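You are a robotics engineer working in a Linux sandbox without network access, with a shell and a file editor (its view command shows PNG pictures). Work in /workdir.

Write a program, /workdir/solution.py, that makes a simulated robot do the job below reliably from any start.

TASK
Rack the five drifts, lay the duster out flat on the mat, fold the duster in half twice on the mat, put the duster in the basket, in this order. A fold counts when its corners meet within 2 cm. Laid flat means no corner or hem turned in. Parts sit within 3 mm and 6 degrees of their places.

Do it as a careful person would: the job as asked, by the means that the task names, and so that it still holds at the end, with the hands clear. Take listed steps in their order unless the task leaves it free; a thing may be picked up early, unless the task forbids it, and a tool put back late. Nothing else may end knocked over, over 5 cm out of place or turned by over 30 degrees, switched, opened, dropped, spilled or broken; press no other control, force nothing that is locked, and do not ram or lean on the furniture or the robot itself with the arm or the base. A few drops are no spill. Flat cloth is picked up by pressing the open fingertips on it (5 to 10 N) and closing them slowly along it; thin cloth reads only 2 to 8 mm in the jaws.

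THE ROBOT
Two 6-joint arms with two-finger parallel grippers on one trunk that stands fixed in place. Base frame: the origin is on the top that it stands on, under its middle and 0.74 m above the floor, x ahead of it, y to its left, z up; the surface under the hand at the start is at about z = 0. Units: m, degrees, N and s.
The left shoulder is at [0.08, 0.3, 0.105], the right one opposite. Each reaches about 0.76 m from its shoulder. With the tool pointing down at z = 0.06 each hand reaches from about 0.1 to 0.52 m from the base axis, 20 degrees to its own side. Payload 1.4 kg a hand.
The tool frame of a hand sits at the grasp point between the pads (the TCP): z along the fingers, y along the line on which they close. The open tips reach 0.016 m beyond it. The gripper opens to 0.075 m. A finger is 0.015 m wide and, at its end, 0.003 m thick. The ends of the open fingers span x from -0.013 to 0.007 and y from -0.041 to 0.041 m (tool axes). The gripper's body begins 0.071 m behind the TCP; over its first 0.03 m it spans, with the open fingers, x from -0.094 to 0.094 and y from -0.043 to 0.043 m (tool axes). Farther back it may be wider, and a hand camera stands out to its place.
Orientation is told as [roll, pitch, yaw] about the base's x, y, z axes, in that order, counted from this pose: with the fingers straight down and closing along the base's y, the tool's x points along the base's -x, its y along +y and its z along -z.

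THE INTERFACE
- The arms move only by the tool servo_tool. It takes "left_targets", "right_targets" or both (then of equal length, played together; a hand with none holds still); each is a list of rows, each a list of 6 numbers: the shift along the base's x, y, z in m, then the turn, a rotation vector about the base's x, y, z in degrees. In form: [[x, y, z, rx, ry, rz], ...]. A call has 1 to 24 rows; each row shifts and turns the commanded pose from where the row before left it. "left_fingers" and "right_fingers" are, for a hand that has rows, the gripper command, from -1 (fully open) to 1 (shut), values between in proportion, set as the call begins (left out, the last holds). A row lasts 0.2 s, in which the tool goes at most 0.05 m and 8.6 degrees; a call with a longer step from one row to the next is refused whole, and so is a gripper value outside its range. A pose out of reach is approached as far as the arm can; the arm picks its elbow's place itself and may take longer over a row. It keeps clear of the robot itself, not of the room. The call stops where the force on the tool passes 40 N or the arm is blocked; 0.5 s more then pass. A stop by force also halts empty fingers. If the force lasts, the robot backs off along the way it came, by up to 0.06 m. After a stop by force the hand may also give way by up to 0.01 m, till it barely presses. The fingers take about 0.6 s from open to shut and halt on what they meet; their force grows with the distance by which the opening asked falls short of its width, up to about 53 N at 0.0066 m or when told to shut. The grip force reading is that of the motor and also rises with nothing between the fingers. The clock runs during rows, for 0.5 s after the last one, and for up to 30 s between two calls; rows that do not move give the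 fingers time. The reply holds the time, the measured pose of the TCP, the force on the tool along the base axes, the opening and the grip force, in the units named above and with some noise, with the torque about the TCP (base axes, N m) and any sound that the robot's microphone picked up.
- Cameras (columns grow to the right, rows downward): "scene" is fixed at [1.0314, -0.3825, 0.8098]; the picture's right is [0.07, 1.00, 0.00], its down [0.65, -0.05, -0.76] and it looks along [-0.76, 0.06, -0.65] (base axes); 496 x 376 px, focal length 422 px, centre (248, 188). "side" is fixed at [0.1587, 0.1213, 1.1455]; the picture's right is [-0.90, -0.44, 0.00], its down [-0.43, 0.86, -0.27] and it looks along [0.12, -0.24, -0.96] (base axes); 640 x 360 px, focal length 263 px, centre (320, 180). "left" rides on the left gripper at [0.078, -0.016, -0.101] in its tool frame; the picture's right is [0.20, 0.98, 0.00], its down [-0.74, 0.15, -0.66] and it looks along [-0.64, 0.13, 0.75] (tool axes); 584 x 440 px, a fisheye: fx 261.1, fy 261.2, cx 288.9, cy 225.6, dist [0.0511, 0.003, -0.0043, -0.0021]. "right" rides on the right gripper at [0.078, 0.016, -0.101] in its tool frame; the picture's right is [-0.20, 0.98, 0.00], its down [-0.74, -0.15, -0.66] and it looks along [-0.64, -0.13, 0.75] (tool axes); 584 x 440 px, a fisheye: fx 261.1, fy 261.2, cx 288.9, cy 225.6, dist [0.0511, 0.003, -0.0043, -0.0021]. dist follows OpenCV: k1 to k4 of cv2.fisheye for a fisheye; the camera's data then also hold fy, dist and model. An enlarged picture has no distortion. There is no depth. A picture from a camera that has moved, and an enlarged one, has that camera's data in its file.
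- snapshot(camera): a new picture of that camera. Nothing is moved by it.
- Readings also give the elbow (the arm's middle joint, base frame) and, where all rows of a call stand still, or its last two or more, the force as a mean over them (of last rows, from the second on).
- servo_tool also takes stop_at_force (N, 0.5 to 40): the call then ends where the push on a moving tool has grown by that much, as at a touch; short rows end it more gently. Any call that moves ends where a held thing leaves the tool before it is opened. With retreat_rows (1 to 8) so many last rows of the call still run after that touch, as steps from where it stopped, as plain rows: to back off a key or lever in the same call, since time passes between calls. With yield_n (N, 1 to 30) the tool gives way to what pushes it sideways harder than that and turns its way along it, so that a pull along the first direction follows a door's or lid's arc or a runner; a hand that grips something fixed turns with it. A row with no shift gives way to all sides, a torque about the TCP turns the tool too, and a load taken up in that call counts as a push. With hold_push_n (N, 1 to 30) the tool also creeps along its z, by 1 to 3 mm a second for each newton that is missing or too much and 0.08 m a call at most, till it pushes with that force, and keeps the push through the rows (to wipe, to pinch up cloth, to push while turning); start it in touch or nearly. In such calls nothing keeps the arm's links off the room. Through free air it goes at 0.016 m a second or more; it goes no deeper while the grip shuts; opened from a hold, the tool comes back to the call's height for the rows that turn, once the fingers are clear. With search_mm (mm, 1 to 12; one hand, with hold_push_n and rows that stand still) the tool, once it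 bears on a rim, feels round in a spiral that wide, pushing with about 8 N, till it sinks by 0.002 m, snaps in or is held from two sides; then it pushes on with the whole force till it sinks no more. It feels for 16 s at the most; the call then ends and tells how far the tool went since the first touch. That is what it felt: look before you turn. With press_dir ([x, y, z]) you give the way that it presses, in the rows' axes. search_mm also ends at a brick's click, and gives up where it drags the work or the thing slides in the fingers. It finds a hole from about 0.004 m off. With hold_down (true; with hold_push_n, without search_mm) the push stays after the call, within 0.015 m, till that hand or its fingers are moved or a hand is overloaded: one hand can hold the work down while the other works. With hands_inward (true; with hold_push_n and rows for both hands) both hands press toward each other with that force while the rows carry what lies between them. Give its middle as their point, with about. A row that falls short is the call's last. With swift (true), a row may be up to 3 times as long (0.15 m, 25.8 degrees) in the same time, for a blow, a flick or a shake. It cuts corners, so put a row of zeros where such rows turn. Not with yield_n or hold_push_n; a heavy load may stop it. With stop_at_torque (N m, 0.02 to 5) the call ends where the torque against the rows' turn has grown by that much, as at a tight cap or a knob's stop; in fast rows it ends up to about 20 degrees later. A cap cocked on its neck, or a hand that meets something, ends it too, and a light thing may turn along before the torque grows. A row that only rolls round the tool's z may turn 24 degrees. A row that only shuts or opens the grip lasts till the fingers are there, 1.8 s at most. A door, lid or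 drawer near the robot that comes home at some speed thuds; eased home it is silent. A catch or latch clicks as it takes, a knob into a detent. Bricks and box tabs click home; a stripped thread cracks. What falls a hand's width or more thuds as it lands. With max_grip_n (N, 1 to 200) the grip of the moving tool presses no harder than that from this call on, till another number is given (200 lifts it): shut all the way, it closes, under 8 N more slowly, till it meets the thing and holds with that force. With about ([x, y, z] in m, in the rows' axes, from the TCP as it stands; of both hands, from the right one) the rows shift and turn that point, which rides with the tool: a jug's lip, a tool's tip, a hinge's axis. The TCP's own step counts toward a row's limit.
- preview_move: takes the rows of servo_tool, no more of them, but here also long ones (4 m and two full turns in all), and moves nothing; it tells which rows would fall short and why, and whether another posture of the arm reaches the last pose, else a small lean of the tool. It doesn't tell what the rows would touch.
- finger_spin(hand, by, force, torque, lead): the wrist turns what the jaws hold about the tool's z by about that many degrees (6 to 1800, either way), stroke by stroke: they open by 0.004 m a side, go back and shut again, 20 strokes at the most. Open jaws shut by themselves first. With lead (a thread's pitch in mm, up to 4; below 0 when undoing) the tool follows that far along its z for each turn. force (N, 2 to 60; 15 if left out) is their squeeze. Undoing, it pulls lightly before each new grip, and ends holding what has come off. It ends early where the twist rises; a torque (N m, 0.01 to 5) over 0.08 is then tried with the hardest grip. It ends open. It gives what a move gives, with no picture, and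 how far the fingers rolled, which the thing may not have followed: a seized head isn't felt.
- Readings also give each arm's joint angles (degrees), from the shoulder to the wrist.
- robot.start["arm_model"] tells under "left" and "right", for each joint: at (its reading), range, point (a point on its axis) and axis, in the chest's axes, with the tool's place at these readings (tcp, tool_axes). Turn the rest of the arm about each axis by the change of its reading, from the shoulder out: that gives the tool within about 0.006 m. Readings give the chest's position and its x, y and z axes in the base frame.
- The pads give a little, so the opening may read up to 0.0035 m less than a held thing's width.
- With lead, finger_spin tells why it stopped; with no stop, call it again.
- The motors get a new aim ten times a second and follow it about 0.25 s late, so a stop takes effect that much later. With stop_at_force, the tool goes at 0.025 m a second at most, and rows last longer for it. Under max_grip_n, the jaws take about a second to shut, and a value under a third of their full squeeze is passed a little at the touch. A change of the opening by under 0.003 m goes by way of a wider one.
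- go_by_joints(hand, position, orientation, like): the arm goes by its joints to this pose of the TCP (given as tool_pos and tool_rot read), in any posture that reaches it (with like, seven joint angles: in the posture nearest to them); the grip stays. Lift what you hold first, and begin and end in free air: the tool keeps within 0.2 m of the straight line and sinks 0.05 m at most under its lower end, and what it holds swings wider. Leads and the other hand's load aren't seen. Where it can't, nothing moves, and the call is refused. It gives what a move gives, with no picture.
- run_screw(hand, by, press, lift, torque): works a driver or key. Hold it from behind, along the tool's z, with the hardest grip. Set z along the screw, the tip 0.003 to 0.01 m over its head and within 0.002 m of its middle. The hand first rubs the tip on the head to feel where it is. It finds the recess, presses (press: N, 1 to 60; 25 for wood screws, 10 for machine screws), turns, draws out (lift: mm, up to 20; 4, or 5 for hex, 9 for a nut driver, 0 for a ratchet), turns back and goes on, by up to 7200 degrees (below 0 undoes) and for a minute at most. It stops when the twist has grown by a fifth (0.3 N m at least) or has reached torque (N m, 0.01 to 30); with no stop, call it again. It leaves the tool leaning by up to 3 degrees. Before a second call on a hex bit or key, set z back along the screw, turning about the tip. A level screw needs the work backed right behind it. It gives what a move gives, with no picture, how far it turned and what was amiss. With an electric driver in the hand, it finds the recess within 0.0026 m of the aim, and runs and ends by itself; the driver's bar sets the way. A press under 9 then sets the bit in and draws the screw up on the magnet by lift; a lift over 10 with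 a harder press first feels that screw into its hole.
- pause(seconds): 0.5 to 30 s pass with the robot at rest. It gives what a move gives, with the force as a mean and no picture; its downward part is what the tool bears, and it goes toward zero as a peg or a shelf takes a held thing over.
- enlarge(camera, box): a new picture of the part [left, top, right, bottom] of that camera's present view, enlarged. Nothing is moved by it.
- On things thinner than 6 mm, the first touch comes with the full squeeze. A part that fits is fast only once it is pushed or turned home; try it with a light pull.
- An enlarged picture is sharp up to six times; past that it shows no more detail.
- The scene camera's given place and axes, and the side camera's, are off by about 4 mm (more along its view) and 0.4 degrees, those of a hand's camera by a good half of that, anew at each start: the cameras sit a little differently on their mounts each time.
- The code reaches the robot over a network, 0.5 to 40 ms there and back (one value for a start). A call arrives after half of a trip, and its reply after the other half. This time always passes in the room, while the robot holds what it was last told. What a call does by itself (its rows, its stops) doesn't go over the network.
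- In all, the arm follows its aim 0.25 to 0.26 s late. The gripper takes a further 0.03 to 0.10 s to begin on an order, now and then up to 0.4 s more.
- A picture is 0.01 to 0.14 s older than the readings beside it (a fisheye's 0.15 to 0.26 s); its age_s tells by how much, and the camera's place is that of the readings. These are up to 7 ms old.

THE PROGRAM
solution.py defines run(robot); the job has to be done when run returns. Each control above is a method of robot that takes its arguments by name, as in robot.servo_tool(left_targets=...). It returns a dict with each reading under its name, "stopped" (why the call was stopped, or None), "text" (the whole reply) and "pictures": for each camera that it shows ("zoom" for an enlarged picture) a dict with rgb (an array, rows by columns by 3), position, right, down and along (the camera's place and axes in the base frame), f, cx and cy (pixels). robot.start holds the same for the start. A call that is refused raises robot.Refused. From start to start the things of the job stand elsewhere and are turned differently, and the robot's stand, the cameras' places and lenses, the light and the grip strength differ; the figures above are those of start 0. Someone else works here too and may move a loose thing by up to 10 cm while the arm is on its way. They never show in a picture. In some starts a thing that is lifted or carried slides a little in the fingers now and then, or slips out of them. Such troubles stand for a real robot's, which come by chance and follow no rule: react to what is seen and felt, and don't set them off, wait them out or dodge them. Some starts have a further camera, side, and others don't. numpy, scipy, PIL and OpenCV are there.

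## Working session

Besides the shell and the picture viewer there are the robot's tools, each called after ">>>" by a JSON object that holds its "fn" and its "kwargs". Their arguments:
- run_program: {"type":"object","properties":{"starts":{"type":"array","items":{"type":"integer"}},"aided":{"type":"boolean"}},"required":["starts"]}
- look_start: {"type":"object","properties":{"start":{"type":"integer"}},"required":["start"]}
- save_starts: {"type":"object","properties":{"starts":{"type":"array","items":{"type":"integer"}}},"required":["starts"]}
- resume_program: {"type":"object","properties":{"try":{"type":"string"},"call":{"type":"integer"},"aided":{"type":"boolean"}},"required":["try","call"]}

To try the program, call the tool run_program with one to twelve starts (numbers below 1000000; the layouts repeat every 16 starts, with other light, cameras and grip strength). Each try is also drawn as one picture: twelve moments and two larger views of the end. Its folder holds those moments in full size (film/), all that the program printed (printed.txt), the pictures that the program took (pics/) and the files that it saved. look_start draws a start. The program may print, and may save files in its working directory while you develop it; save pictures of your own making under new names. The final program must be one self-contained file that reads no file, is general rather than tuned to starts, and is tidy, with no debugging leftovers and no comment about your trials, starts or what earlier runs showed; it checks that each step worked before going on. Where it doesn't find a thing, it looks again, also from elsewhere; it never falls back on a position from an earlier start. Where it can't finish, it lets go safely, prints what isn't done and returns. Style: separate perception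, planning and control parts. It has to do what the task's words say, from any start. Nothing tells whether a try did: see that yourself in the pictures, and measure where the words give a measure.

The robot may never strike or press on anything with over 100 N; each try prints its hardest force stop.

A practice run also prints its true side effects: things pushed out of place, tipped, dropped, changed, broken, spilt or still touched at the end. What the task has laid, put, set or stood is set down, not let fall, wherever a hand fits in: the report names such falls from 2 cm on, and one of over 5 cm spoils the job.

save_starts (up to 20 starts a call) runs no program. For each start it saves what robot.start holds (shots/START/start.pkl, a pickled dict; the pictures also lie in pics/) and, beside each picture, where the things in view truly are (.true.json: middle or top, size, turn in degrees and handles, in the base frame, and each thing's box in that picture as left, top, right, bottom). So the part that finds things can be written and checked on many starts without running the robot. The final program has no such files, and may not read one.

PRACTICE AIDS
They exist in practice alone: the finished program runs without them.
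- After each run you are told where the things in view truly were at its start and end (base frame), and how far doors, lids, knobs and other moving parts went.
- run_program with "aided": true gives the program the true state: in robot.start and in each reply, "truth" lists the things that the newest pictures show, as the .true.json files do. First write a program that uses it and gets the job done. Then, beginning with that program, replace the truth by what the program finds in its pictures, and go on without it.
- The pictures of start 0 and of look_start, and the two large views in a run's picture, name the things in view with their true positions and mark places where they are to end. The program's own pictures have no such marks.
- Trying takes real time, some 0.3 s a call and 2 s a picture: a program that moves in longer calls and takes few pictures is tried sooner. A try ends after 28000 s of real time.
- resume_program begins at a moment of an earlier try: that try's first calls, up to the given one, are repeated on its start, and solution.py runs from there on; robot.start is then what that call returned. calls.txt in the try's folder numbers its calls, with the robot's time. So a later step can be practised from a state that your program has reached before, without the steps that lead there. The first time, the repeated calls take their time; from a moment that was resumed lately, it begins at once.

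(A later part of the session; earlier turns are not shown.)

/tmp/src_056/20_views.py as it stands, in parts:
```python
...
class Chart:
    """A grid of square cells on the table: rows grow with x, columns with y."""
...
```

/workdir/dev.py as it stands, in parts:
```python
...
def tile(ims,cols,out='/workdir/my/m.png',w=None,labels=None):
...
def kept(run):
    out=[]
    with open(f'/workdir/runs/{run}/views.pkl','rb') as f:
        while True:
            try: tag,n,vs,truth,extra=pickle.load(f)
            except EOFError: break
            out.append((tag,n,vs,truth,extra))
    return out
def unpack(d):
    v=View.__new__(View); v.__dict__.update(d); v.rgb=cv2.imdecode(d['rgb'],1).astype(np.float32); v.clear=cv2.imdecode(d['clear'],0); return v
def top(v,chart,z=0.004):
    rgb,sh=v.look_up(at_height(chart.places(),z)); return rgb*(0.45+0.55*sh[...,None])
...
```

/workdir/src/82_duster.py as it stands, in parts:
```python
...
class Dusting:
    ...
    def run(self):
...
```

```bash
cd /workdir && cat src/70_control.py src/60_paths.py && cat exp/devlib.py exp/r0.py exp/g0.py
```

```text
# ======================================================================================
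# Control
# ======================================================================================

FAST, SLOW, CREEP = 0.2, 0.1, 0.03
TRAVEL_HEIGHT = 0.1
MOST_SHORTFALL = 0.02
JOINT_LAG = np.array([0.35, 1.15, 1.15, 1.1, 0.8, 0.8])


class Arm:
    """One arm: what it reads, where it truly is, and how far each joint's command leads its reading."""

    def __init__(self, hand, reply):
        self.hand = hand
        self.error = ArmError(hand)
        self.lag = JOINT_LAG.copy()
        self.lead = np.zeros(6)
        self.free = True
        self.take_readings(reply)

    def take_readings(self, reply):
        axes = Rotation.from_euler("xyz", reply[f"{self.hand}_tool_rot"], degrees=True).as_matrix() @ FINGERS_DOWN
        self.read = Pose(np.array(reply[f"{self.hand}_tool_pos"]), axes)
        self.angles = joint_angles(self.hand, self.read)
        self.opening = reply[f"{self.hand}_grip_width"]

    @property
    def pose(self):
        return self.read.changed(self.error.of_tool(self.read))

    def angles_for(self, pose):
        """What the joints read when the tool truly is at this pose."""
        read = pose
        for _ in range(3):
            read = pose.changed(-self.error.of_tool(read))
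        return np.clip(joint_angles(self.hand, within_reach(self.hand, read, 3.0)), JOINT_LOW + 2, JOINT_HIGH - 3)

    def commands_for(self, course):
        """The joint commands, from the present one on, that lead the joints along a course in spite of friction."""
        lead, commands = np.clip(self.lead, -self.lag, self.lag), [self.angles + self.lead]
        for angles, change in zip(course, np.diff(course, axis=0, prepend=[self.angles])):
            lead = np.clip(lead + 60 * change * np.abs(change), -self.lag, self.lag)
            commands.append(np.clip(angles + lead, JOINT_LOW, JOINT_HIGH - 1))
        return np.array(commands)

    def note_move(self, reply, command, free):
        """Takes in the reply to a move that ended at this command. Moves through free air show how great the lags are."""
        before, lead_before = self.angles, self.lead
        self.take_readings(reply)
        self.error.forget_play(np.abs(self.angles - before))
        lead = np.zeros(6) if reply["stopped"] else command - self.angles
        if free and self.free:
            turned_back = (lead * lead_before < -0.2 * self.lag ** 2) & ((self.angles - before) * lead > 0.1 * self.lag)
            self.lag = np.clip(self.lag + 0.4 * turned_back * (np.abs(lead) - self.lag), 0.6 * JOINT_LAG, 1.4 * JOINT_LAG)
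        self.lead, self.free = np.clip(lead, -self.lag, self.lag) if free else lead, free


class Rig:
    """The robot, moved in true poses and giving pictures that are tied to the table."""

    def __init__(self, robot):
        self.robot = robot
        self.arms = {hand: Arm(hand, robot.start) for hand in HANDS}
        self.fixed = {name: View(picture) for name, picture in robot.start["pictures"].items() if name not in HANDS}
        self.slab = None

    def pose(self, hand):
        return self.arms[hand].pose

    def poses(self):
        return {hand: self.pose(hand) for hand in HANDS}

    def opening(self, hand):
        return self.arms[hand].opening

    def servo(self, rows, opening, **options):
        """Sends each hand's rows; `opening` is None, one width for all of these hands or a width for each."""
        for hand in rows:
            options[f"{hand}_targets"] = np.asarray(rows[hand], float).tolist()
            if opening is not None:
                width = opening[hand] if isinstance(opening, dict) else opening
                options[f"{hand}_fingers"] = float(np.clip(1 - 2 * width / JAW_SPAN, -1, 1))
        return self.robot.servo_tool(**options)

    def move(self, paths, speed=FAST, opening=None, free=True, onward=False, **options):
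        """Takes each hand through its poses, to end in free air or in touch. Returns whether the move ran to its end.

        A move `onward` begins at its first pose, which the hand was told before and may not have reached.
        """
        courses = {hand: np.array([self.arms[hand].angles, *map(self.arms[hand].angles_for, path)][onward:])
                   for hand, path in paths.items()}
        courses, now = timed(courses, speed), {hand: arm.read for hand, arm in self.arms.items()}
        room = gap_between_arms({**now, **{hand: tool_pose(hand, course) for hand, course in courses.items()}}).min()
        if room < min(ARM_SPARE / 3, gap_between_arms(now) - 0.005):
            return False
        commands = in_short_rows({hand: self.arms[hand].commands_for(course) for hand, course in courses.items()})
        done, rows, shortfall = 0, len(next(iter(commands.values()))) - 1, 0.0
        while done < rows:
            reply = self.servo({hand: rows_along(hand, angles[done:done + 25]) for hand, angles in commands.items()}, opening, **options)
            short = re.search(r"out of reach.*?row (\d+).*?short by ([\d.]+) m", reply["text"])
            done = done + int(short[1]) if short else min(done + 24, rows)
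            for hand, angles in commands.items():
                self.arms[hand].note_move(reply, angles[done], free and not short)
            shortfall += max(float(short[2]), 0.003) if short else 0.0
            if reply["stopped"] or shortfall > MOST_SHORTFALL:
                return False
        return True

    def line(self, *stations, speed=SLOW, **options):
        """Takes the hands straight from station to station, each a pose for every hand that moves."""
        now = self.poses()
        paths = {hand: straight(hand, now[hand], *(station[hand] for station in stations), count=2 + 6 // len(stations))
                 for hand in stations[0]}
        return self.move(steered(paths, now), speed, **options)

    def travel(self, goals, opening=None):
        """Takes the hands to their goals, over all that lies on the table."""
        def raised(poses):
            return {hand: within_reach(hand, pose.moved(max(TRAVEL_HEIGHT - pose.at(TIP)[2], 0.0) * UP))
                    for hand, pose in poses.items()}

        now = self.poses()
        above_now, above_goals = raised({hand: now[hand] for hand in goals}), raised(goals)
        return all(self.move({hand: straight(hand, now[hand], above_now[hand], count=3) + path
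                              + straight(hand, above_goals[hand], goals[hand], count=3)
                              for hand, path in paths.items()}, opening=opening)
                   for paths in swings({**now, **above_now}, above_goals))

    def withdraw(self, goals):
        """Takes the open hands to their goals; arms that are hemmed in first make room."""
        for _ in range(4):
            if self.travel(goals, JAW_SPAN):
                return
            for hand in goals:
                self.move({hand: [roomier(hand, self.poses())]}, SLOW)

    def settle(self, goals, within=0.002, tries=3):
        """Corrects what is left between the hands, in free air, and their goals."""
        for _ in range(tries):
            off = {hand: [goal] for hand, goal in goals.items() if length(goal.at(TIP) - self.pose(hand).at(TIP)) > within}
            if not off:
                break
            self.move(off, CREEP)

    def hold(self, hands, rows=1, opening=None, **options):
        """Keeps the hands' commands as they are for some rows, as for the fingers to move."""
        reply = self.servo({hand: np.zeros((rows, 6)) for hand in hands}, opening, **options)
        for hand in hands:
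            self.arms[hand].take_readings(reply)

    def tie_to(self, slab):
        """Has all further pictures tied to this slab, or to none."""
        self.slab = slab
        for arm in self.arms.values():
            arm.error.loosen()

    def view(self, camera, picture):
        view = View(picture)
        view.hide(TRUNK_PARTS)
        for hand, arm in self.arms.items():
            view.hide(arm_parts(hand, arm.read if hand == camera else arm.pose, arm.opening, hand != camera))
        if camera in HANDS:
            self.arms[camera].error.learn(view, self.arms[camera].read, self.slab)
        elif self.slab:
            tie(view, self.slab, view.position, np.zeros(6), np.diag(np.repeat([0.008, 1.1], 3) ** 2))
        return view

    def look(self, camera):
        return self.view(camera, self.robot.snapshot(camera=camera)["pictures"][camera])

    def look_closer(self, camera, point, radius):
        """An enlarged view of what lies within `radius` of a point."""
        whole = self.look(camera) if camera in HANDS else self.fixed[camera]
        size = np.array(whole.clear.shape[::-1])
        pixels = whole.project(point + at_height(radius * heading(np.arange(0, 360, 30)), 0.0))
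        half = min((np.ptp(pixels, axis=0) / size).max(), 1.0) * size / 2
        middle = np.clip((pixels.min(axis=0) + pixels.max(axis=0)) / 2, half, size - half)
        box = np.append(middle - half, middle + half).round().astype(int).tolist()
        return self.view(camera, self.robot.enlarge(camera=camera, box=box)["pictures"]["zoom"])


def rows_along(hand, angles):
    return tool_pose(hand, angles[:-1]).step_to(tool_pose(hand, angles[1:]))


def in_short_rows(commands):
    """Each hand's joint commands, with more put in wherever a row would be too long for the robot."""
    rows = np.array([rows_along(hand, angles) for hand, angles in commands.items()])
    pieces = 1 + np.maximum(length(rows[..., :3]) / 0.049, length(rows[..., 3:]) / 8.4).max(axis=0).astype(int)
    return {hand: np.vstack([angles[:1], *(np.linspace(a, b, n + 1)[1:] for a, b, n in zip(angles, angles[1:], pieces))])
            for hand, angles in commands.items()}


# ======================================================================================
# Planning: paths
# ======================================================================================

JOINT_SPARE = 7.0
BODY_SPARE, ARM_SPARE, AXIS_SPARE = 0.032, 0.038, 0.07
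SWING_POSES = 12


def hardship(hand, poses):
    """Zero for poses that the arm takes with room to spare; grows with what is missing."""
    return (np.maximum(JOINT_SPARE - joint_room(hand, poses), 0.0)
            + 400 * np.maximum(BODY_SPARE - gap_to_body(hand, poses), 0.0)
            + 200 * np.maximum(AXIS_SPARE - length(poses.at(WRIST_IN_TOOL)[..., :2] - FOOT[hand]), 0.0))


def crowding(poses):
    """Zero where the two arms, at these poses, have room between them; grows with what is missing."""
    return 400 * np.maximum(ARM_SPARE - gap_between_arms(poses), 0.0)


def shifted(poses, shift):
    return {hand: pose.moved(shift) for hand, pose in poses.items()}


def holding_pose(hand, tip, axes):
    """The pose that puts the fingertips at `tip`, as near to the given axes as the arm can take it."""
    lean, towards, twist = box_points(range(0, 90, 6), range(0, 360, 30), range(-90, 91, 15)).T
    options = Pose.placing(TIP, tip, leaning(lean, towards + arm_bearing(hand, tip)) @ turn(column(twist) * UP) @ axes)
    return options.item(np.argmin(30 * hardship(hand, options) + lean + 1.2 * np.abs(twist)))


def within_reach(hand, pose, spare=JOINT_SPARE - 1):
    """The pose with the fingers leant away from the shoulder, no more than the arm needs to get there."""
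    options = Pose.placing(TIP, pose.at(TIP), leaning(np.arange(100.0), arm_bearing(hand, pose.position)) @ pose.axes)
    return options.item(np.argmax(np.minimum(joint_room(hand, options), spare) - 0.02 * np.arange(100)))


def roomier(hand, poses):
    """A pose, a short turn of the joints away and no lower, in which the arm has more room."""
    angles = joint_angles(hand, poses[hand]) + np.random.default_rng(0).uniform(-12, 12, (300, 6))
    options = tool_pose(hand, np.clip(angles, JOINT_LOW + JOINT_SPARE, JOINT_HIGH - JOINT_SPARE))
    room = np.minimum(gap_to_body(hand, options), gap_between_arms({**poses, hand: options}))
    return options.item(np.argmax(room + 3 * np.minimum(options.at(TIP)[:, 2] - poses[hand].at(TIP)[2] - 0.01, 0.0)))


def stooping(hand, pose, angle):
    """The pose with the whole arm turned down about its shoulder."""
    return tool_pose(hand, joint_angles(hand, pose) + angle * np.eye(6)[1])


def straight(hand, *poses, count=8):
    """Poses along the straight lines from the first pose through the others."""
    return [within_reach(hand, start.changed(share * start.step_to(end)))
            for start, end in zip(poses, poses[1:]) for share in np.arange(1, count + 1) / count]


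def steered(paths, resting):
    """The paths with the tools turned about their fingertips, smoothly and no more than is needed for room.

    A hand without a path stays at its pose in `resting`.
    """
    stacks = {hand: Pose.stacked(path) for hand, path in paths.items()}
    count = len(next(iter(paths.values())))

    def turned(x):
        return {hand: Pose.placing(TIP, stack.at(TIP), turn(turns) @ stack.axes)
                for (hand, stack), turns in zip(stacks.items(), x.reshape(count, -1, 3).swapaxes(0, 1))}

    def misfit(x):
        poses, turns = {**resting, **turned(x)}, x.reshape(count, -1)
        lacks = np.stack([crowding(poses), *(hardship(hand, poses[hand]) for hand in paths)], axis=1)
        return np.hstack([15 * lacks, 0.5 * turns, 2 * np.diff(turns, axis=0, prepend=0)]).ravel()

    x = np.zeros(3 * count * len(paths))
    if misfit(x).max() > 10:
        links = np.kron(np.eye(count) + np.eye(count, k=-1), np.ones((1 + 7 * len(paths), 3 * len(paths))))
        x = least_squares(misfit, x, jac_sparsity=links, x_scale=20.0, ftol=1e-3, max_nfev=25).x
    return {hand: [stack.item(i) for i in range(count)] for hand, stack in turned(x).items()}


def swing(hand, start, end, other):
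    """Poses along a curve of the joints from start to end that keeps clear of the body and the other arm.

    `other` is the pose of the other hand. The fingertips stay as high as at the lower end.
    """
    first, last = joint_angles(hand, start), joint_angles(hand, end)
    floor = min(start.at(TIP)[2], end.at(TIP)[2]) - 0.005
    share = column(np.linspace(0, 1, SWING_POSES + 1)[1:-1])
    bows = np.random.default_rng(0).normal(size=(200, 1, 6)) * np.linspace(0, 50, 200)[:, None, None]
    for tried in (bows[:1], bows):
        courses = first + share * (last - first) + 4 * share * (1 - share) * tried
        poses = tool_pose(hand, np.clip(courses, JOINT_LOW + JOINT_SPARE, JOINT_HIGH - JOINT_SPARE))
        room = np.min([gap_to_body(hand, poses) - BODY_SPARE, poses.at(TIP)[..., 2] - floor,
                       gap_between_arms({hand: poses, OTHER[hand]: other}) - ARM_SPARE], axis=0)
        missing = np.maximum(-room, 0.0).sum(axis=1)
        if missing[0] < 0.005:
            break
    best = np.argmin(3000 * missing + length(tried[:, 0]))
    return [poses.item((best, i)) for i in range(len(share))] + [end]


def swings(starts, goals):
    """Moves, each a path for one hand or both, that take the hands from `starts` to `goals` without meeting."""
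    plans = []
    for order in itertools.permutations(goals):
        poses, paths, room = dict(starts), {}, ARM_SPARE
        for hand in order:
            paths[hand] = swing(hand, starts[hand], goals[hand], poses[OTHER[hand]])
            room = min(room, gap_between_arms({**poses, hand: Pose.stacked(paths[hand])}).min())
            poses[hand] = goals[hand]
        if len(paths) == 1 or gap_between_arms({hand: Pose.stacked(paths[hand]) for hand in HANDS}).min() > ARM_SPARE:
            return [paths]
        plans.append((room, [{hand: paths[hand]} for hand in order]))
    return max(plans, key=lambda plan: plan[0])[1]


def timed(courses, speed):
    """For each hand's course of joint angles, the angles after each row of a move that starts and ends gently."""
    def resampled(course, shares):
        return np.stack([np.interp(shares, np.linspace(0, 1, len(course)), joint) for joint in course.T], axis=1)

    shares = np.linspace(0, 1, 200)
    times = []
    for hand, course in courses.items():
        angles = resampled(course, shares)
        steps = tool_pose(hand, angles[:-1]).step_to(tool_pose(hand, angles[1:]))
        times += [length(steps[:, :3]) / speed, length(steps[:, 3:]) / 40.0, np.abs(np.diff(angles, axis=0)).max(axis=1) / 60.0]
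    clock = np.append(0.0, np.cumsum(np.max(times, axis=0) + 1e-6))
    for count in itertools.count(2):
        pace = np.minimum(np.minimum(np.arange(1, count + 1) / 2, np.arange(count, 0, -1) ** 1.5 / 8), 1.0)
        if 0.2 * pace.sum() >= clock[-1]:
            moments = np.interp(np.cumsum(pace) / pace.sum() * clock[-1], clock, shares)
            return {hand: resampled(course, moments) for hand, course in courses.items()}


# ---------------- development only ----------------
import pickle, time, traceback
real_run=run
np.set_printoptions(suppress=True,linewidth=200,precision=3)
_LOG=open('log.txt','w')
def log(*a): print(f'[{SPY.t:.0f}s #{SPY.n}]',*a,file=_LOG,flush=True)
class Spy:
    def __init__(s,robot):
        global SPY; SPY=s
        s.r=robot; s.Refused=robot.Refused; s.start=dict(robot.start); s.t=0; s.n=0; s.truth={}; s.last={}; s.t0=time.time()
        s.see(s.start)
        if 'left_tool_pos' not in s.start: s.start.update({k:v for k,v in s.pause(seconds=0.5).items() if k!='pictures'})
        s.start['pictures']=dict(s.start.get('pictures') or {}); s.start['pictures'].pop('zoom',None)
        if 'scene' not in s.start['pictures']:
            for c in ('scene','side'): s.start['pictures'].update(s.snapshot(camera=c)['pictures'])
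        s.start['pictures']=dict(sorted(s.start['pictures'].items()))
    def see(s,r):
        s.t=r.get('time_s',s.t); s.last.update({k:v for k,v in r.items() if k!='pictures'})
        for t in r.get('truth') or []: s.truth[t['name']]=t
    def __getattr__(s,name):
        def f(**k):
            r=getattr(s.r,name)(**k); s.n+=1; s.see(r)
            if r.get('stopped'): log('  STOPPED:',r['stopped'])
            for l in r['text'].split('\n'):
                if not l.startswith(('left_','right_','time_s','chest','taken','left joints','right joints','stops so','stopped in')) and 'times;' not in l: log('  txt:',l[:200],*([r.get('left_joint angles'),r.get('right_joint angles')] if 'reach' in l else []))
            return r
        return f
def pack(v):
    d=dict(v.__dict__); d['rgb']=cv2.imencode('.png',v.rgb.astype(np.uint8))[1]; d['clear']=cv2.imencode('.png',v.clear)[1]; return d
def keep(tag,views,**extra):
    with open('views.pkl','ab') as f: pickle.dump((tag,SPY.n,[pack(v) for v in views],dict(SPY.truth),extra),f)
def cloth_truth(tag=''):
    t=SPY.truth.get('duster')
    if t: log(tag,'TRUE',t['own_corners'],t['lies_open'],t['top_z']); return np.array(t['own_corners'])
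def show(rig,h,tag=''):
    log(tag,h,rig.pose(h).at(TIP),'w',rig.opening(h),'F',SPY.last.get(h+'_wrist_force'),'g',SPY.last.get(h+'_grasp_force'))
def run(robot):
    try: main(Spy(robot))
    except Exception as e:
        log(traceback.format_exc()); print('CRASH',repr(e)[:200],[(f.name,f.lineno) for f in traceback.extract_tb(e.__traceback__)][-4:])
    print('real',round(time.time()-SPY.t0),'cpu',round(time.process_time()))
def true_drift(i,rack):
    t=SPY.truth.get(DRIFT_NAMES[i]+' bearing drift')
    if t and 'mat' in SPY.truth: return at_height(rack.frame.to_base(np.array(t['centre'][:2])-SPY.truth['mat']['top'][:2]+[0.005,0.335]),t['centre'][2]),t['tilt']
    return np.full(3,np.nan),None
mm=lambda v:(1000*np.asarray(v)).round(1).tolist()
def after(cls,name):
    old=getattr(cls,name)
    def deco(f):
        def g(s,*a,**k):
            r=old(s,*a,**k); f(s,r,*a,**k); return r
        setattr(cls,name,g)
    return deco
_print=print
def print(*a,**k):
    if 'file' in k or str(a[0]).startswith(('real','CRASH','Not','Done')): _print(*a,**k)
    if 'file' not in k: log('SAY',*a)
@after(Racking,'survey')
def _(s,r): log('SURVEY',s.rack.filled*1,[(i,round(1000*float(np.nan_to_num(length(d.centre-true_drift(i,s.rack)[0])))),round(float(np.degrees(np.arccos(d.axis[2]))))) for i,d in s.drifts.items() if not s.rack.filled[i]])
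@after(Racking,'between_fingers')
def _(s,r,d,doubt):
    P=s.rig.pose(RIGHT); t,tl=true_drift(d.index,s.rack); b=(r or d.in_tool(P)).in_base(P)
    log('  FING',d.index,'NONE' if r is None else '','chg',mm(b.foot-d.foot),'err',mm(b.centre-t),'tilt',tl,round(float(np.degrees(np.arccos(min(1,b.axis[2])))),1),'slant',round(slant(b.in_tool(P))),'head',mm(b.in_tool(P).head))
@after(Rig,'line')
def _(s,r,*a,**k):
    R=globals().get('RK')
    if R and R.held and k.get('speed')==CREEP: log('  DOWN',mm(R.held.in_base(s.pose(RIGHT)).foot-at_height(R.rack.socket(R.held.index),0)),SPY.last['right_wrist_force'])
@after(Racking,'__init__')
def _(s,r,*a): globals()['RK']=s
def setup(robot):
    rig=Rig(robot)
    mat=find_slab(Mat,rig.look_closer('scene',np.array([0.22,-0.25,0]),0.35),Chart.around(np.array([0.22,-0.25]),0.35,0.005)) or Mat(Frame(np.array(SPY.truth['mat']['top'][:2]),0.0)); rig.tie_to(mat)
    rack=Rack(Frame(mat.frame.centre+[-0.005,-0.335],0.0))
    return Dusting(rig,mat,rack)
def racked(robot):
    rig=Rig(robot); rack=search_for(rig,Rack,np.array([0.24,-0.6]),0.24,(-88,-40,-65))
    try:
        if not globals().get('SKIP'): Racking(rig,rack).run()
    except GiveUp as e: print('Not racked',e)
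    log('RACKED')
    return Dusting(rig,search_for(rig,Mat,np.array([0.22,-0.25]),0.35,(-47,0,30)),rack)
def corner_tips(o):
    """near-right, far-right, far-left, near-left"""
    return [max(o.tips,key=lambda t:t.point@d) for d in ([-1,-1],[1,-1],[1,1],[-1,1])]
def peek(D,tag='peek'): keep(tag,[D.rig.look_closer('scene',at_height(D.mat.frame.centre+[0.08,0],0.05),0.27)],mat=D.mat.frame.__dict__); cloth_truth(tag)
@after(Rig,"hold")
def _(s,r,hands,*a,**k):
    if 'hold_push_n' in k and k.get('opening') is None: log('  press',{h:(mm(s.pose(h).at(TIP)),SPY.last[h+'_wrist_force'][2],tilt(s,h)) for h in hands})
def tilt(rig,h): return round(float(np.degrees(rig.pose(h).axes[2,1])),1)
```

```bash
cd /workdir && cat dev.py && cat src/20_views.py && cat mk var show shown
```

```text
"""offline helpers"""
import glob,pickle,sys,json,time
for _f in sorted(glob.glob('/workdir/src/*.py')): exec(compile(open(_f).read(),_f,'exec'))
np.set_printoptions(suppress=True,linewidth=200,precision=4)
def shots(run):
    out=[]
    with open(f'/workdir/runs/{run}/shots.pkl','rb') as f:
        while True:
            try: tag,cam,pic,st=pickle.load(f)
            except EOFError: break
            pic['rgb']=cv2.imdecode(pic['rgb'],1); out.append((tag,cam,pic,st))
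    return out
def pose_of(st,h): return Pose(np.array(st[h+'_tool_pos']),Rotation.from_euler('xyz',st[h+'_tool_rot'],degrees=True).as_matrix()@FINGERS_DOWN)
def view_of(pic,st):
    v=View(pic)
    for h in HANDS: v.hide(arm_parts(h,pose_of(st,h),st[h+"_grip_width"],False))
    return v
def tile(ims,cols,out='/workdir/my/m.png',w=None,labels=None):
    ims=[np.ascontiguousarray(np.clip(i,0,255).astype(np.uint8)) for i in ims]
    ims=[np.dstack([i]*3) if i.ndim==2 else i for i in ims]
    if w: ims=[cv2.resize(i,(w,i.shape[0]*w//i.shape[1]),interpolation=cv2.INTER_AREA) for i in ims]
    if labels:
        for i,l in zip(ims,labels): cv2.putText(i,str(l),(2,11),0,0.4,(0,0,0),2); cv2.putText(i,str(l),(2,11),0,0.4,(255,255,255),1)
    H=max(i.shape[0] for i in ims);W=max(i.shape[1] for i in ims)
    ims=[np.pad(i,((0,H-i.shape[0]),(0,W-i.shape[1]),(0,0))) for i in ims]
    while len(ims)%cols: ims.append(ims[0]*0)
    cv2.imwrite(out,np.vstack([np.hstack(ims[i:i+cols]) for i in range(0,len(ims),cols)])[:,:,::-1])
def true(st,name): return next(t for t in st['truth'] if t['name'].startswith(name))
def kept(run):
    out=[]
    with open(f'/workdir/runs/{run}/views.pkl','rb') as f:
        while True:
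            try: tag,n,vs,truth,extra=pickle.load(f)
            except EOFError: break
            out.append((tag,n,vs,truth,extra))
    return out
def unpack(d):
    v=View.__new__(View); v.__dict__.update(d); v.rgb=cv2.imdecode(d['rgb'],1).astype(np.float32); v.clear=cv2.imdecode(d['clear'],0); return v
def top(v,chart,z=0.004):
    rgb,sh=v.look_up(at_height(chart.places(),z)); return rgb*(0.45+0.55*sh[...,None])
def states(run,which=(0,),w=230,tag_='state',cell=0.0015):
    ims=[];lab=[]
    for tag,n,vs,truth,ex in kept(run):
        if tag!=tag_: continue
        c=ex['mat']['centre']; ch=Chart(c-[0.17,0.27],c+[0.28,0.3],cell)
        for k in which:
            im=np.ascontiguousarray(top(unpack(vs[k]),ch))
            for i,p in enumerate(truth.get('duster',{}).get('own_corners',[])): cv2.putText(im,str(i),tuple((ch.pixel(p)+[-6,6]).astype(int).tolist()),0,0.6,(0,160,255),2)
            ims.append(im); lab.append(f'{run[9:]} #{n} {truth.get("duster",{}).get("lies_open","")}')
    return ims,lab
def pic(path):
    d=json.load(open(path[:-4]+'.json')); d['rgb']=cv2.imread(path)[:,:,::-1]; return View(d)
NAMES=['red','purple','blue','green','orange']
def rack_of(ex): return Rack(Frame(**ex['rack']))
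def true_drifts(tr,rack):
    r0=np.array(tr['mat']['top'][:2])+[-0.005,-0.335]
    return [(Drift(i,at_height(rack.frame.to_base(np.array(tr[n+' bearing drift']['centre'][:2])-r0),tr[n+' bearing drift']['centre'][2]),UP),tr[n+' bearing drift']['tilt']) for i,n in enumerate(NAMES)]
def raws(run,k=0,tag_='state'):
    R=[(unpack(vs[k]).rgb,f'{run[9:]} #{n} {tr.get("duster",{}).get("lies_open","")}') for tag,n,vs,tr,ex in kept(run) if tag==tag_ and len(vs)>k]
    return [r[0] for r in R],[r[1] for r in R]
def state(run,n0):
    for tag,n,vs,tr,ex in kept(run):
        if n==n0 and tag=='state':
            mat=Mat(Frame(**ex['mat'])); views=[unpack(v) for v in vs]
            return find_duster(views,mat,rack_of(ex)),mat,views,tr
def replay(move,mat,verbose=True):
    now={h:lookout(h,mat) for h in HANDS}; now.update({h:g.pose.moved(0.03*UP) for h,g in move.grips.items()})
    for stations in move.stretches:
        paths={h:straight(h,now[h],*(s[h] for s in stations),count=2+6//len(stations)) for h in stations[0]}
        paths=steered(paths,now)
        for i in range(len(paths[RIGHT])):
            now={**now,**{h:p[i] for h,p in paths.items()}}
            if verbose: print(' '.join(f'{h[0]} {now[h].at(TIP).round(2)} {joint_angles(h,now[h]).round().astype(int)} b{gap_to_body(h,now[h]):.3f}' for h in paths),f'gap {gap_between_arms(now):.3f}')
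        if verbose: print()
def story(run):
    """top views of the states, labelled with the move that led to each"""
    import re
    ev=[(int(m[1]),(m[3] or 's')[0]+('!' if m[4]=='False' else '')) for m in re.finditer(r'#(\d+)\] (MOVED (\w+) (\w+)|STROKED)',open(f'/workdir/runs/{run}/log.txt').read())]
    ims,lab=states(run); out=[]
    for l in lab:
        n=int(l.split('#')[1].split()[0]); b=[k for m,k in ev if m<n]; out.append(l+' '+(b[-1].upper() if b else ''))
    return ims,out
def film(run,cols=4,w=420,k=0):
    R=[(unpack(vs[min(k,len(vs)-1)]).rgb,f'{run[9:]} #{n} {tag}') for tag,n,vs,tr,ex in kept(run)]
    tile([r[0] for r in R],cols,w=w,labels=[r[1] for r in R])
def cached():
    for run,n,chart,bits,shape,ex,tr,b in pickle.load(open('/tmp/states.pkl','rb')):
        mask=np.unpackbits(bits)[:shape[0]*shape[1]].reshape(shape).astype(bool)
        yield run,n,Outline(chart,mask,[]),Mat(Frame(**ex['mat'])),tr,Basket(Frame(np.array(b['centre'][:2]),b['yaw']))
def worst(move,mat):
    now={h:lookout(h,mat) for h in HANDS}; now.update({h:g.pose.moved(0.03*UP) for h,g in move.grips.items()}); out=[]
    for stations in move.stretches:
        paths=steered({h:straight(h,now[h],*(s[h] for s in stations),count=2+6//len(stations)) for h in stations[0]},now)
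        c=timed({h:joint_angles(h,Pose.stacked([now[h]]+p)) for h,p in paths.items()},0.14); P={h:tool_pose(h,a) for h,a in c.items()}
        out.append((min(gap_to_body(h,p).min() for h,p in P.items()),min(joint_room(h,p).min() for h,p in P.items()),gap_between_arms({**now,**P}).min()))
        now={**now,**{h:p[-1] for h,p in paths.items()}}
    return np.array(out)
def stories(run,starts,low=0.0,per=12,cols=6,w=260,skip=0):
    I=[];L=[]
    for s in starts:
        ims,lab=story(f'{run}_start{s}')
        sel=[(i,l[:-1]+'b' if l[-1]=='S' else l) for k,(i,l) in enumerate(zip(ims,lab)) if (float(l.split()[2])>low or l[-1] in 'DE') and not (k+1<len(lab) and lab[k+1].split()[-1]==l.split()[-1] and l.split()[-1] in 'EH' and float(lab[k+1].split()[2])>0.5)][skip:skip+per]
        pad=-len(sel)%cols
        I+=[i for i,l in sel]+[sel[0][0]*0]*pad; L+=[l for i,l in sel]+['']*pad
    tile(I,cols,w=w,labels=L)

# ======================================================================================
# Perception: pictures
# ======================================================================================


def box_points(xs, ys, zs):
    return np.array(list(itertools.product(xs, ys, zs)), float)


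TRUNK_PARTS = [box_points((-0.05, 0.05), (-0.05, 0.05), (0.0, 0.06)), box_points((-0.02, 0.02), (-0.02, 0.02), (0.0, 1.0))]


def hand_parts(opening):
    """Corner points of the gripper's convex parts, in tool axes."""
    finger = np.vstack([box_points((-0.008, 0.004), (0.0, 0.003), (0.017,)),
                        box_points((-0.085, 0.012), (0.0, 0.025), (-0.064,))]) + [0, opening / 2, 0]
    return [finger, finger * [1, -1, 1],
            box_points((-0.094, 0.002), (-0.066, 0.066), (-0.066, -0.1)),
            box_points((-0.078, -0.01), (-0.034, 0.034), (-0.1, -0.2))]


def camera_parts(hand):
    """Corner points of a hand's camera and of its stalk, in tool axes."""
    box = box_points((0.07, 0.108), (-0.004, 0.04), (-0.132, -0.094))
    stalk = np.vstack([box_points((-0.01,), (-0.01, 0.01), (-0.16, -0.145)), box_points((0.09,), (0.005, 0.025), (-0.14, -0.125))])
    return [corners * [1, MIRROR[hand], 1] for corners in (box, stalk)]


def points_within(corners, count=5):
    """Points on all the lines between the corners of a convex body."""
    first, second = np.triu_indices(len(corners), 1)
    return np.unique(np.linspace(corners[first], corners[second], count).reshape(-1, 3).round(4), axis=0)


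@dataclass
class Chart:
    """A grid of square cells on the table: rows grow with x, columns with y."""
    low: np.ndarray
    high: np.ndarray
    cell: float

    @classmethod
    def around(cls, centre, reach, cell):
        """A square chart with a cell right at its centre."""
        reach = cell * np.ceil(reach / cell)
        return cls(centre - reach, centre + reach + cell / 2, cell)

    def places(self):
        xs, ys = (np.arange(self.low[i], self.high[i], self.cell) for i in (0, 1))
        return np.stack(np.meshgrid(xs, ys, indexing="ij"), axis=-1)

    def place(self, pixels):
        return self.low + np.asarray(pixels, float)[..., ::-1] * self.cell

    def pixel(self, places):
        return ((np.asarray(places)[..., :2] - self.low) / self.cell)[..., ::-1]


def read_at(image, pixels):
    """The values of an image at pixels [..., (column, row)]; zero outside it."""
    shape = pixels.shape[:-1]
    grid = np.ascontiguousarray(pixels, np.float32).reshape(shape[0] if shape else 1, -1, 2)
    return cv2.remap(image.astype(np.float32), grid, None, cv2.INTER_LINEAR).reshape(shape + image.shape[2:])


def mean_over(image, window):
    """At each cell, the mean of the image over the window put there."""
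    return cv2.filter2D(image.astype(np.float32), -1, window / window.sum(), borderType=cv2.BORDER_CONSTANT)


class View:
    """A picture with its camera's geometry."""

    def __init__(self, picture):
        self.rgb = np.asarray(picture["rgb"], np.float32)
        self.position = np.array(picture["position"], float)
        axes = np.stack([picture["right"], picture["down"], picture["along"]], axis=1)
        self.axes = Rotation.from_matrix(axes).as_matrix()
        self.focal = np.array([picture["f"], picture.get("fy", picture["f"])])
        self.centre = np.array([picture["cx"], picture["cy"]]) - 0.5
        self.fisheye = picture.get("model") == "fisheye"
        self.clear = np.ones(self.rgb.shape[:2], np.uint8)
        self.off_axis = np.linspace(0.0, 1.5, 1501)
        if self.fisheye:
            self.radii = self.off_axis * np.polyval([*picture["dist"][::-1], 1.0], self.off_axis ** 2)
            rows, columns = np.indices(self.clear.shape)
            self.clear[np.hypot(columns - self.centre[0], rows - self.centre[1]) > 1.1 * self.focal[0]] = 0
        else:
            self.radii = np.tan(self.off_axis)

    def project(self, points):
        local = (np.asarray(points) - self.position) @ self.axes
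        radius = np.interp(np.arctan2(length(local[..., :2]), local[..., 2]), self.off_axis, self.radii)
        return self.centre + self.focal * unit(local[..., :2]) * np.asarray(radius)[..., None]

    def rays(self, pixels):
        flat = (np.asarray(pixels, float) - self.centre) / self.focal
        angle = np.asarray(np.interp(length(flat), self.radii, self.off_axis))[..., None]
        return np.concatenate([unit(flat) * np.sin(angle), np.cos(angle)], axis=-1) @ self.axes.T

    def on_level(self, pixels, z):
        """Where the rays through these pixels meet the level z."""
        return meet_level(self.position, self.rays(pixels), z)

    def look_up(self, points):
        """The colours at these points, and whether the picture shows them."""
        pixels = self.project(points)
        return read_at(self.rgb, pixels), read_at(self.clear, pixels) > 0.99

    def hide(self, parts, margin=4):
        """Marks what these convex bodies, each given by its corner points, cover in the picture."""
        for points in map(points_within, parts):
            points = points[unit(points - self.position) @ self.axes[:, 2] > 0.1]
            if len(points) > 2:
                hull = cv2.convexHull(self.project(points).round().astype(np.int32))
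                cv2.fillConvexPoly(self.clear, hull, 0)
                cv2.polylines(self.clear, [hull], True, 0, 2 * margin)

    def camera_after(self, step, pivot):
        """The camera's place and axes after a step that turns about `pivot`."""
        rotation = turn(step[3:])
        return pivot + step[:3] + rotation @ (self.position - pivot), rotation @ self.axes


def meet_level(origin, rays, z):
    return origin[:2] + rays[..., :2] * ((z - origin[2]) / np.minimum(rays[..., 2:], -1e-3))


def greenness(rgb):
    return (rgb[..., 1] - rgb[..., 0]) / (rgb[..., 1] + rgb[..., 0] + 8.0)


def yellowness(rgb):
    return (rgb[..., 0] - rgb[..., 2]) / (rgb[..., 0] + rgb[..., 2] + 8.0)


def arm_parts(hand, pose, opening, with_camera=True):
    """Corner points of convex bodies that cover an arm with its hand, in the base frame."""
    angles = joint_angles(hand, pose)
    joints = [at_height(FOOT[hand], 0.035)] + arm_shape(hand, angles)[0]
    cube = ARM_RADIUS * box_points((-1, 1), (-1, 1), (-1, 1)) @ turn(MIRROR[hand] * angles[0] * UP).T
    carried = hand_parts(opening) + (camera_parts(hand) if with_camera else [])
    return ([pose.position + corners @ pose.axes.T for corners in carried]
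            + [np.vstack([a + cube, b + cube]) for a, b in zip(joints, joints[1:])])


def peak_offsets(scores, offsets):
    """For each row of scores, the offset of its peak (between samples) and the peak's height."""
    best = np.clip(scores.argmax(axis=1), 1, scores.shape[1] - 2)
    before, top, after = (scores[np.arange(len(scores)), best + i] for i in (-1, 0, 1))
    between = np.clip(0.5 * (after - before) / np.maximum(2 * top - before - after, 1e-9), -1, 1)
    return offsets[best] + between * (offsets[1] - offsets[0]), top

#!/bin/bash
# ./mk eN  -> dev build ; ./mk -> final build
cd /workdir
if [ -z "$1" ]; then cat src/*.py > solution.py; else cat src/*.py exp/devlib.py $(for a in "$@"; do echo exp/$a.py; done) > solution.py; fi
python3 lint.py
#!/bin/bash
# ./var file "k=v,..."  : sets VAR in exp/file and builds
cd /workdir; sed -i "s/^VAR=dict(.*/VAR=dict($2)/" exp/$1.py; ./mk r0 g0 k0 w0 $3 $1
#!/bin/bash
cd /workdir; r=$(ls runs | tail -1); echo $r; cut -c1-170 runs/$r/log.txt | grep -v -e "'name'" -e " press " -e " drag " -e " down " -e "SAY real"; python3 - <<F
from dev import *
film('$r',cols=${1:-4},w=${2:-380})
F
#!/bin/bash
# ./shown N cols w : last N runs
cd /workdir; R=$(ls runs | tail -$1)
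for r in $R; do echo $r; cut -c1-170 runs/$r/log.txt | grep -v -e "'name'" -e " press " -e " drag " -e " down " -e "SAY real" -e "STATE TRUE" -e " area " $X; done
python3 - <<F
from dev import *
R=[(unpack(vs[0]).rgb,f'{run[:3]} {run[9:]} #{n} {tag}') for run in """$R""".split() for tag,n,vs,tr,ex in kept(run) if tag in ('z','tip','aim','basket')]
tile([r[0] for r in R],${2:-4},w=${3:-380},labels=[r[1] for r in R])
F
date
```

```bash
cd /workdir
for r in 079 080 083; do cut -c1-200 runs/${r}_start102/log.txt | grep -e " max " -e "out" -e shut; done; python3 - <<'F'
from dev import *
R=[(unpack(vs[0]).rgb,f'{run[:3]} #{n} {tag}') for run in ('079_start102',) for tag,n,vs,tr,ex in kept(run) if tag in ('z','tip')]
tile([r[0] for r in R],4,w=380,labels=[r[1] for r in R])
F
```

```text
[605s #2] {'out': 135, 'flip': -180, 'diag': 135, 'first': [([0.0, 0.04], 0.05, -15)], 'then': [([-0.18, 0.08], 0.085, -35), ([-0.08, 0.01], 0.085, -25), ([0.0, -0.008], 0.075, 0), ([0.07, 0], 0.05, 0
[623s #21]   shut {'right': (0.0033, 55.0)}
[627s #24] gathered [[-2, 1, 6], [11, -5, 4], [2, 3, 11], [-11, 2, 6]] max 23
[629s #26]  [[-2, 3, 7], [12, -9, 4], [2, 4, 11], [-12, 4, 9]] max 28
[631s #28]  [[-2, 5, 17], [5, -17, 4], [5, 3, 20], [-9, 10, 23]] max 36
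[633s #30]  [[-5, 3, 16], [-7, -11, 4], [14, 1, 31], [0, 7, 29]] max 36
[635s #32]  [[-5, 6, 9], [8, -17, 5], [4, 5, 15], [-8, 8, 11]] max 30
[637s #34]  [[-6, 4, 8], [11, -16, 5], [3, 6, 14], [-9, 6, 9]] max 30
[639s #36]  [[-6, 4, 5], [10, -13, 5], [4, 4, 12], [-8, 5, 5]] max 25
[649s #41] end [[-7, 6, 5], [8, -14, 5], [9, 2, 16], [-9, 7, 6]] max 26
[605s #2] {'out': 225, 'flip': -180, 'diag': 135, 'first': [([0.0, 0.02], 0.09, -15), ([0.02, 0.09], 0.14, -50), ([0.06, 0.17], 0.14, -95)], 'then': [([-0.16, 0.08], 0.13, -25), ([-0.08, 0.01], 0.12, 
[628s #22]   shut {'right': (0.0031, 54.8)}
[632s #25] gathered [[-1, 2, 6], [1, -1, 4], [4, -3, 12], [-3, 3, 8]] max 10
[634s #27]  [[0, 2, 6], [2, -1, 4], [2, -4, 8], [-2, 3, 7]] max 8
[636s #29]  [[-5, -2, 6], [14, 6, 4], [-3, -6, 20], [-5, 2, 7]] max 26
[639s #31]  [[-7, 1, 6], [2, -18, 4], [7, 11, 16], [0, 7, 6]] max 32
[641s #33]  [[-7, 6, 6], [-7, -18, 4], [8, 8, 8], [5, 5, 5]] max 31
[643s #35]  [[-6, 7, 3], [-12, -14, 4], [15, 4, 3], [3, 3, 4]] max 32
[645s #37]  [[-9, 5, 20], [-9, 6, 4], [15, -10, 31], [3, -1, 19]] max 39
[647s #39]  [[-12, 3, 8], [-10, -7, 5], [18, 5, 21], [4, 1, 8]] max 34
[648s #41]  [[-13, 1, 8], [-11, -9, 5], [20, 6, 18], [4, 1, 6]] max 36
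[658s #46] end [[-13, 4, 7], [-12, -5, 5], [21, 1, 14], [3, -1, 6]] max 35
[605s #2] {'out': 225, 'flip': -180, 'diag': 135, 'first': [([-0.05, 0.04], 0.03, -20), ([-0.07, 0.12], 0.03, -50), ([-0.04, 0.21], 0.04, -85)], 'then': [([-0.13, 0.11], 0.075, -15), ([-0.07, 0.02], 0
[630s #23]   shut {'right': (0.004, 54.5)}
[634s #26] gathered [[-1, 3, 7], [2, -1, 4], [4, -5, 11], [-4, 3, 8]] max 11
[636s #28]  [[0, 1, 5], [1, -3, 4], [1, -2, 9], [-3, 3, 6]] max 7
[639s #30]  [[2, 1, 4], [1, -4, 4], [-1, -1, 12], [-2, 4, 6]] max 9
[641s #32]  [[1, -2, 4], [-2, -4, 4], [2, 1, 15], [1, 5, 6]] max 12
[643s #34]  [[0, -4, 6], [-5, -3, 4], [2, 2, 18], [4, 4, 8]] max 16
[645s #36]  [[-1, -4, 5], [-6, -2, 4], [4, 1, 16], [4, 3, 6]] max 16
[646s #38]  [[1, -2, 48], [-2, 6, 37], [-1, -1, 58], [3, -1, 49]] max 22
[649s #40]  [[2, 0, 11], [0, 6, 5], [-4, -4, 21], [2, -1, 12]] max 19
[650s #42]  [[2, 0, 13], [-1, 5, 5], [-4, -4, 24], [2, -1, 14]] max 21
[664s #47] end [[3, 1, 10], [-1, 5, 5], [-5, -6, 21], [3, -1, 11]] max 20
```

View /workdir/my/m.png

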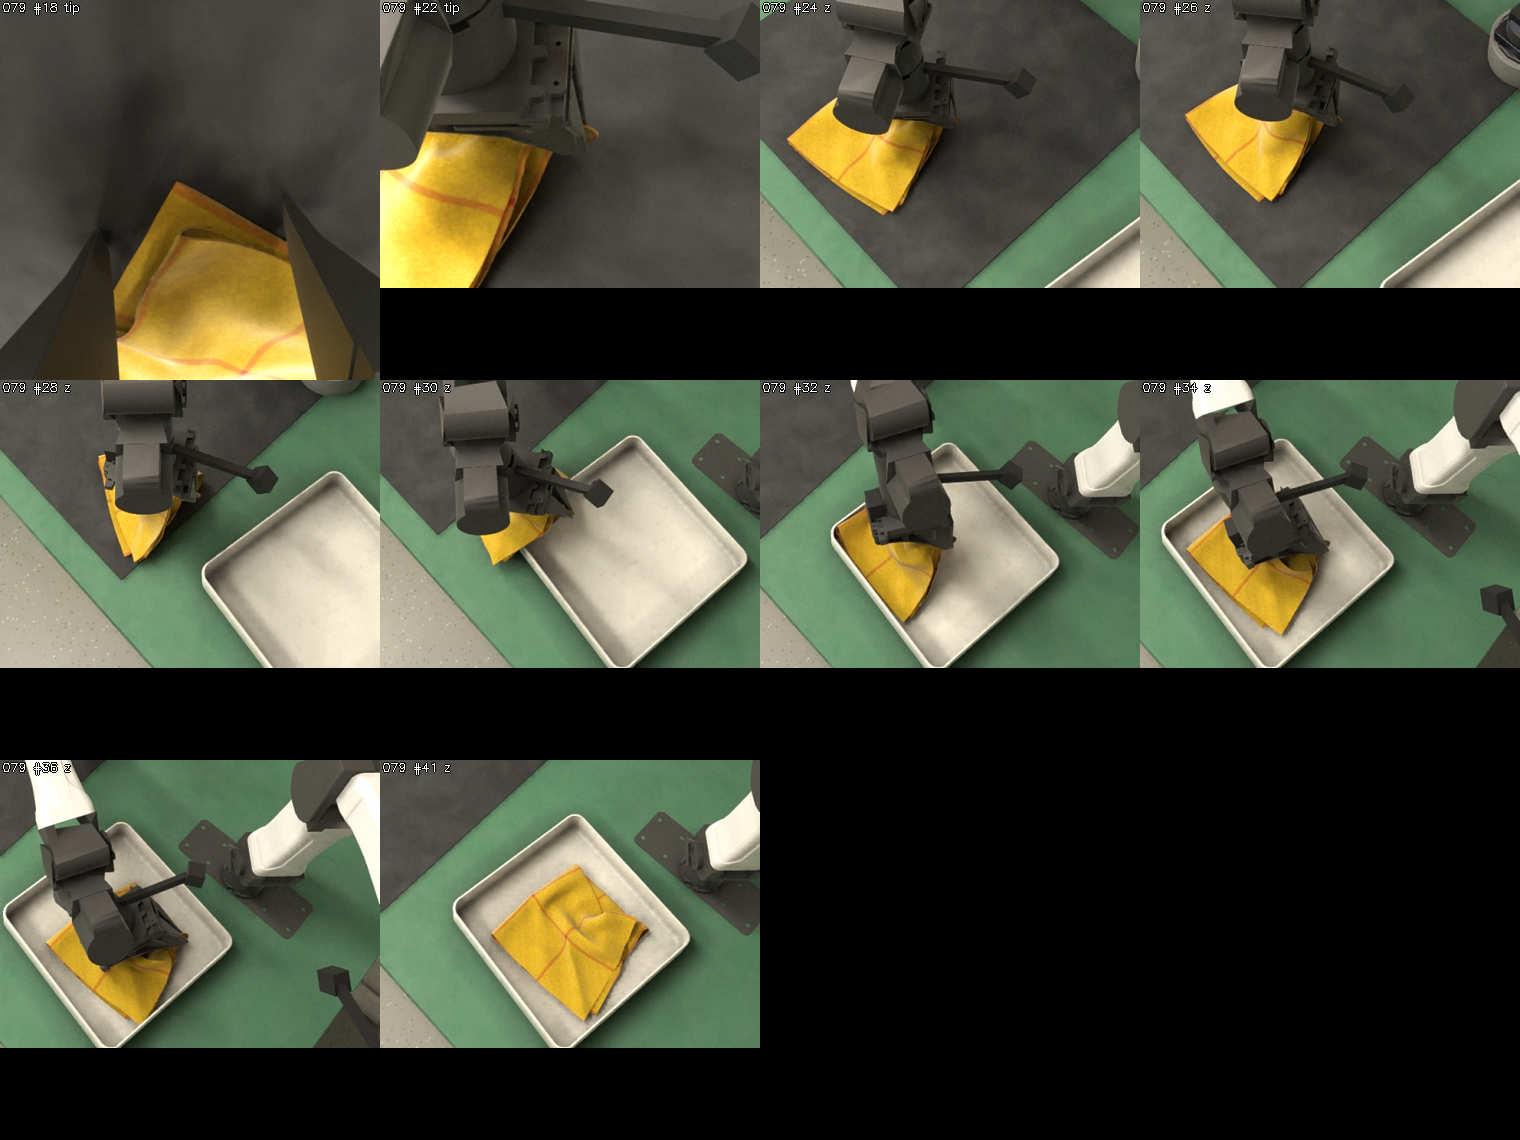

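```bash
cd /workdir && python3 - <<'F'
from dev import *
R=[]
for run in ('083_start102','080_start102'):
  for tag,n,vs,tr,ex in kept(run):
    if tag=='z' and n<35:
        R.append((top(unpack(vs[0]),Chart(np.array([0.1,-0.34]),np.array([0.48,0.1]),0.0012)),f'{run[:3]} #{n}'))
tile([r[0] for r in R],5,w=330,labels=[r[1] for r in R])
F
```

```text
(no output)
```

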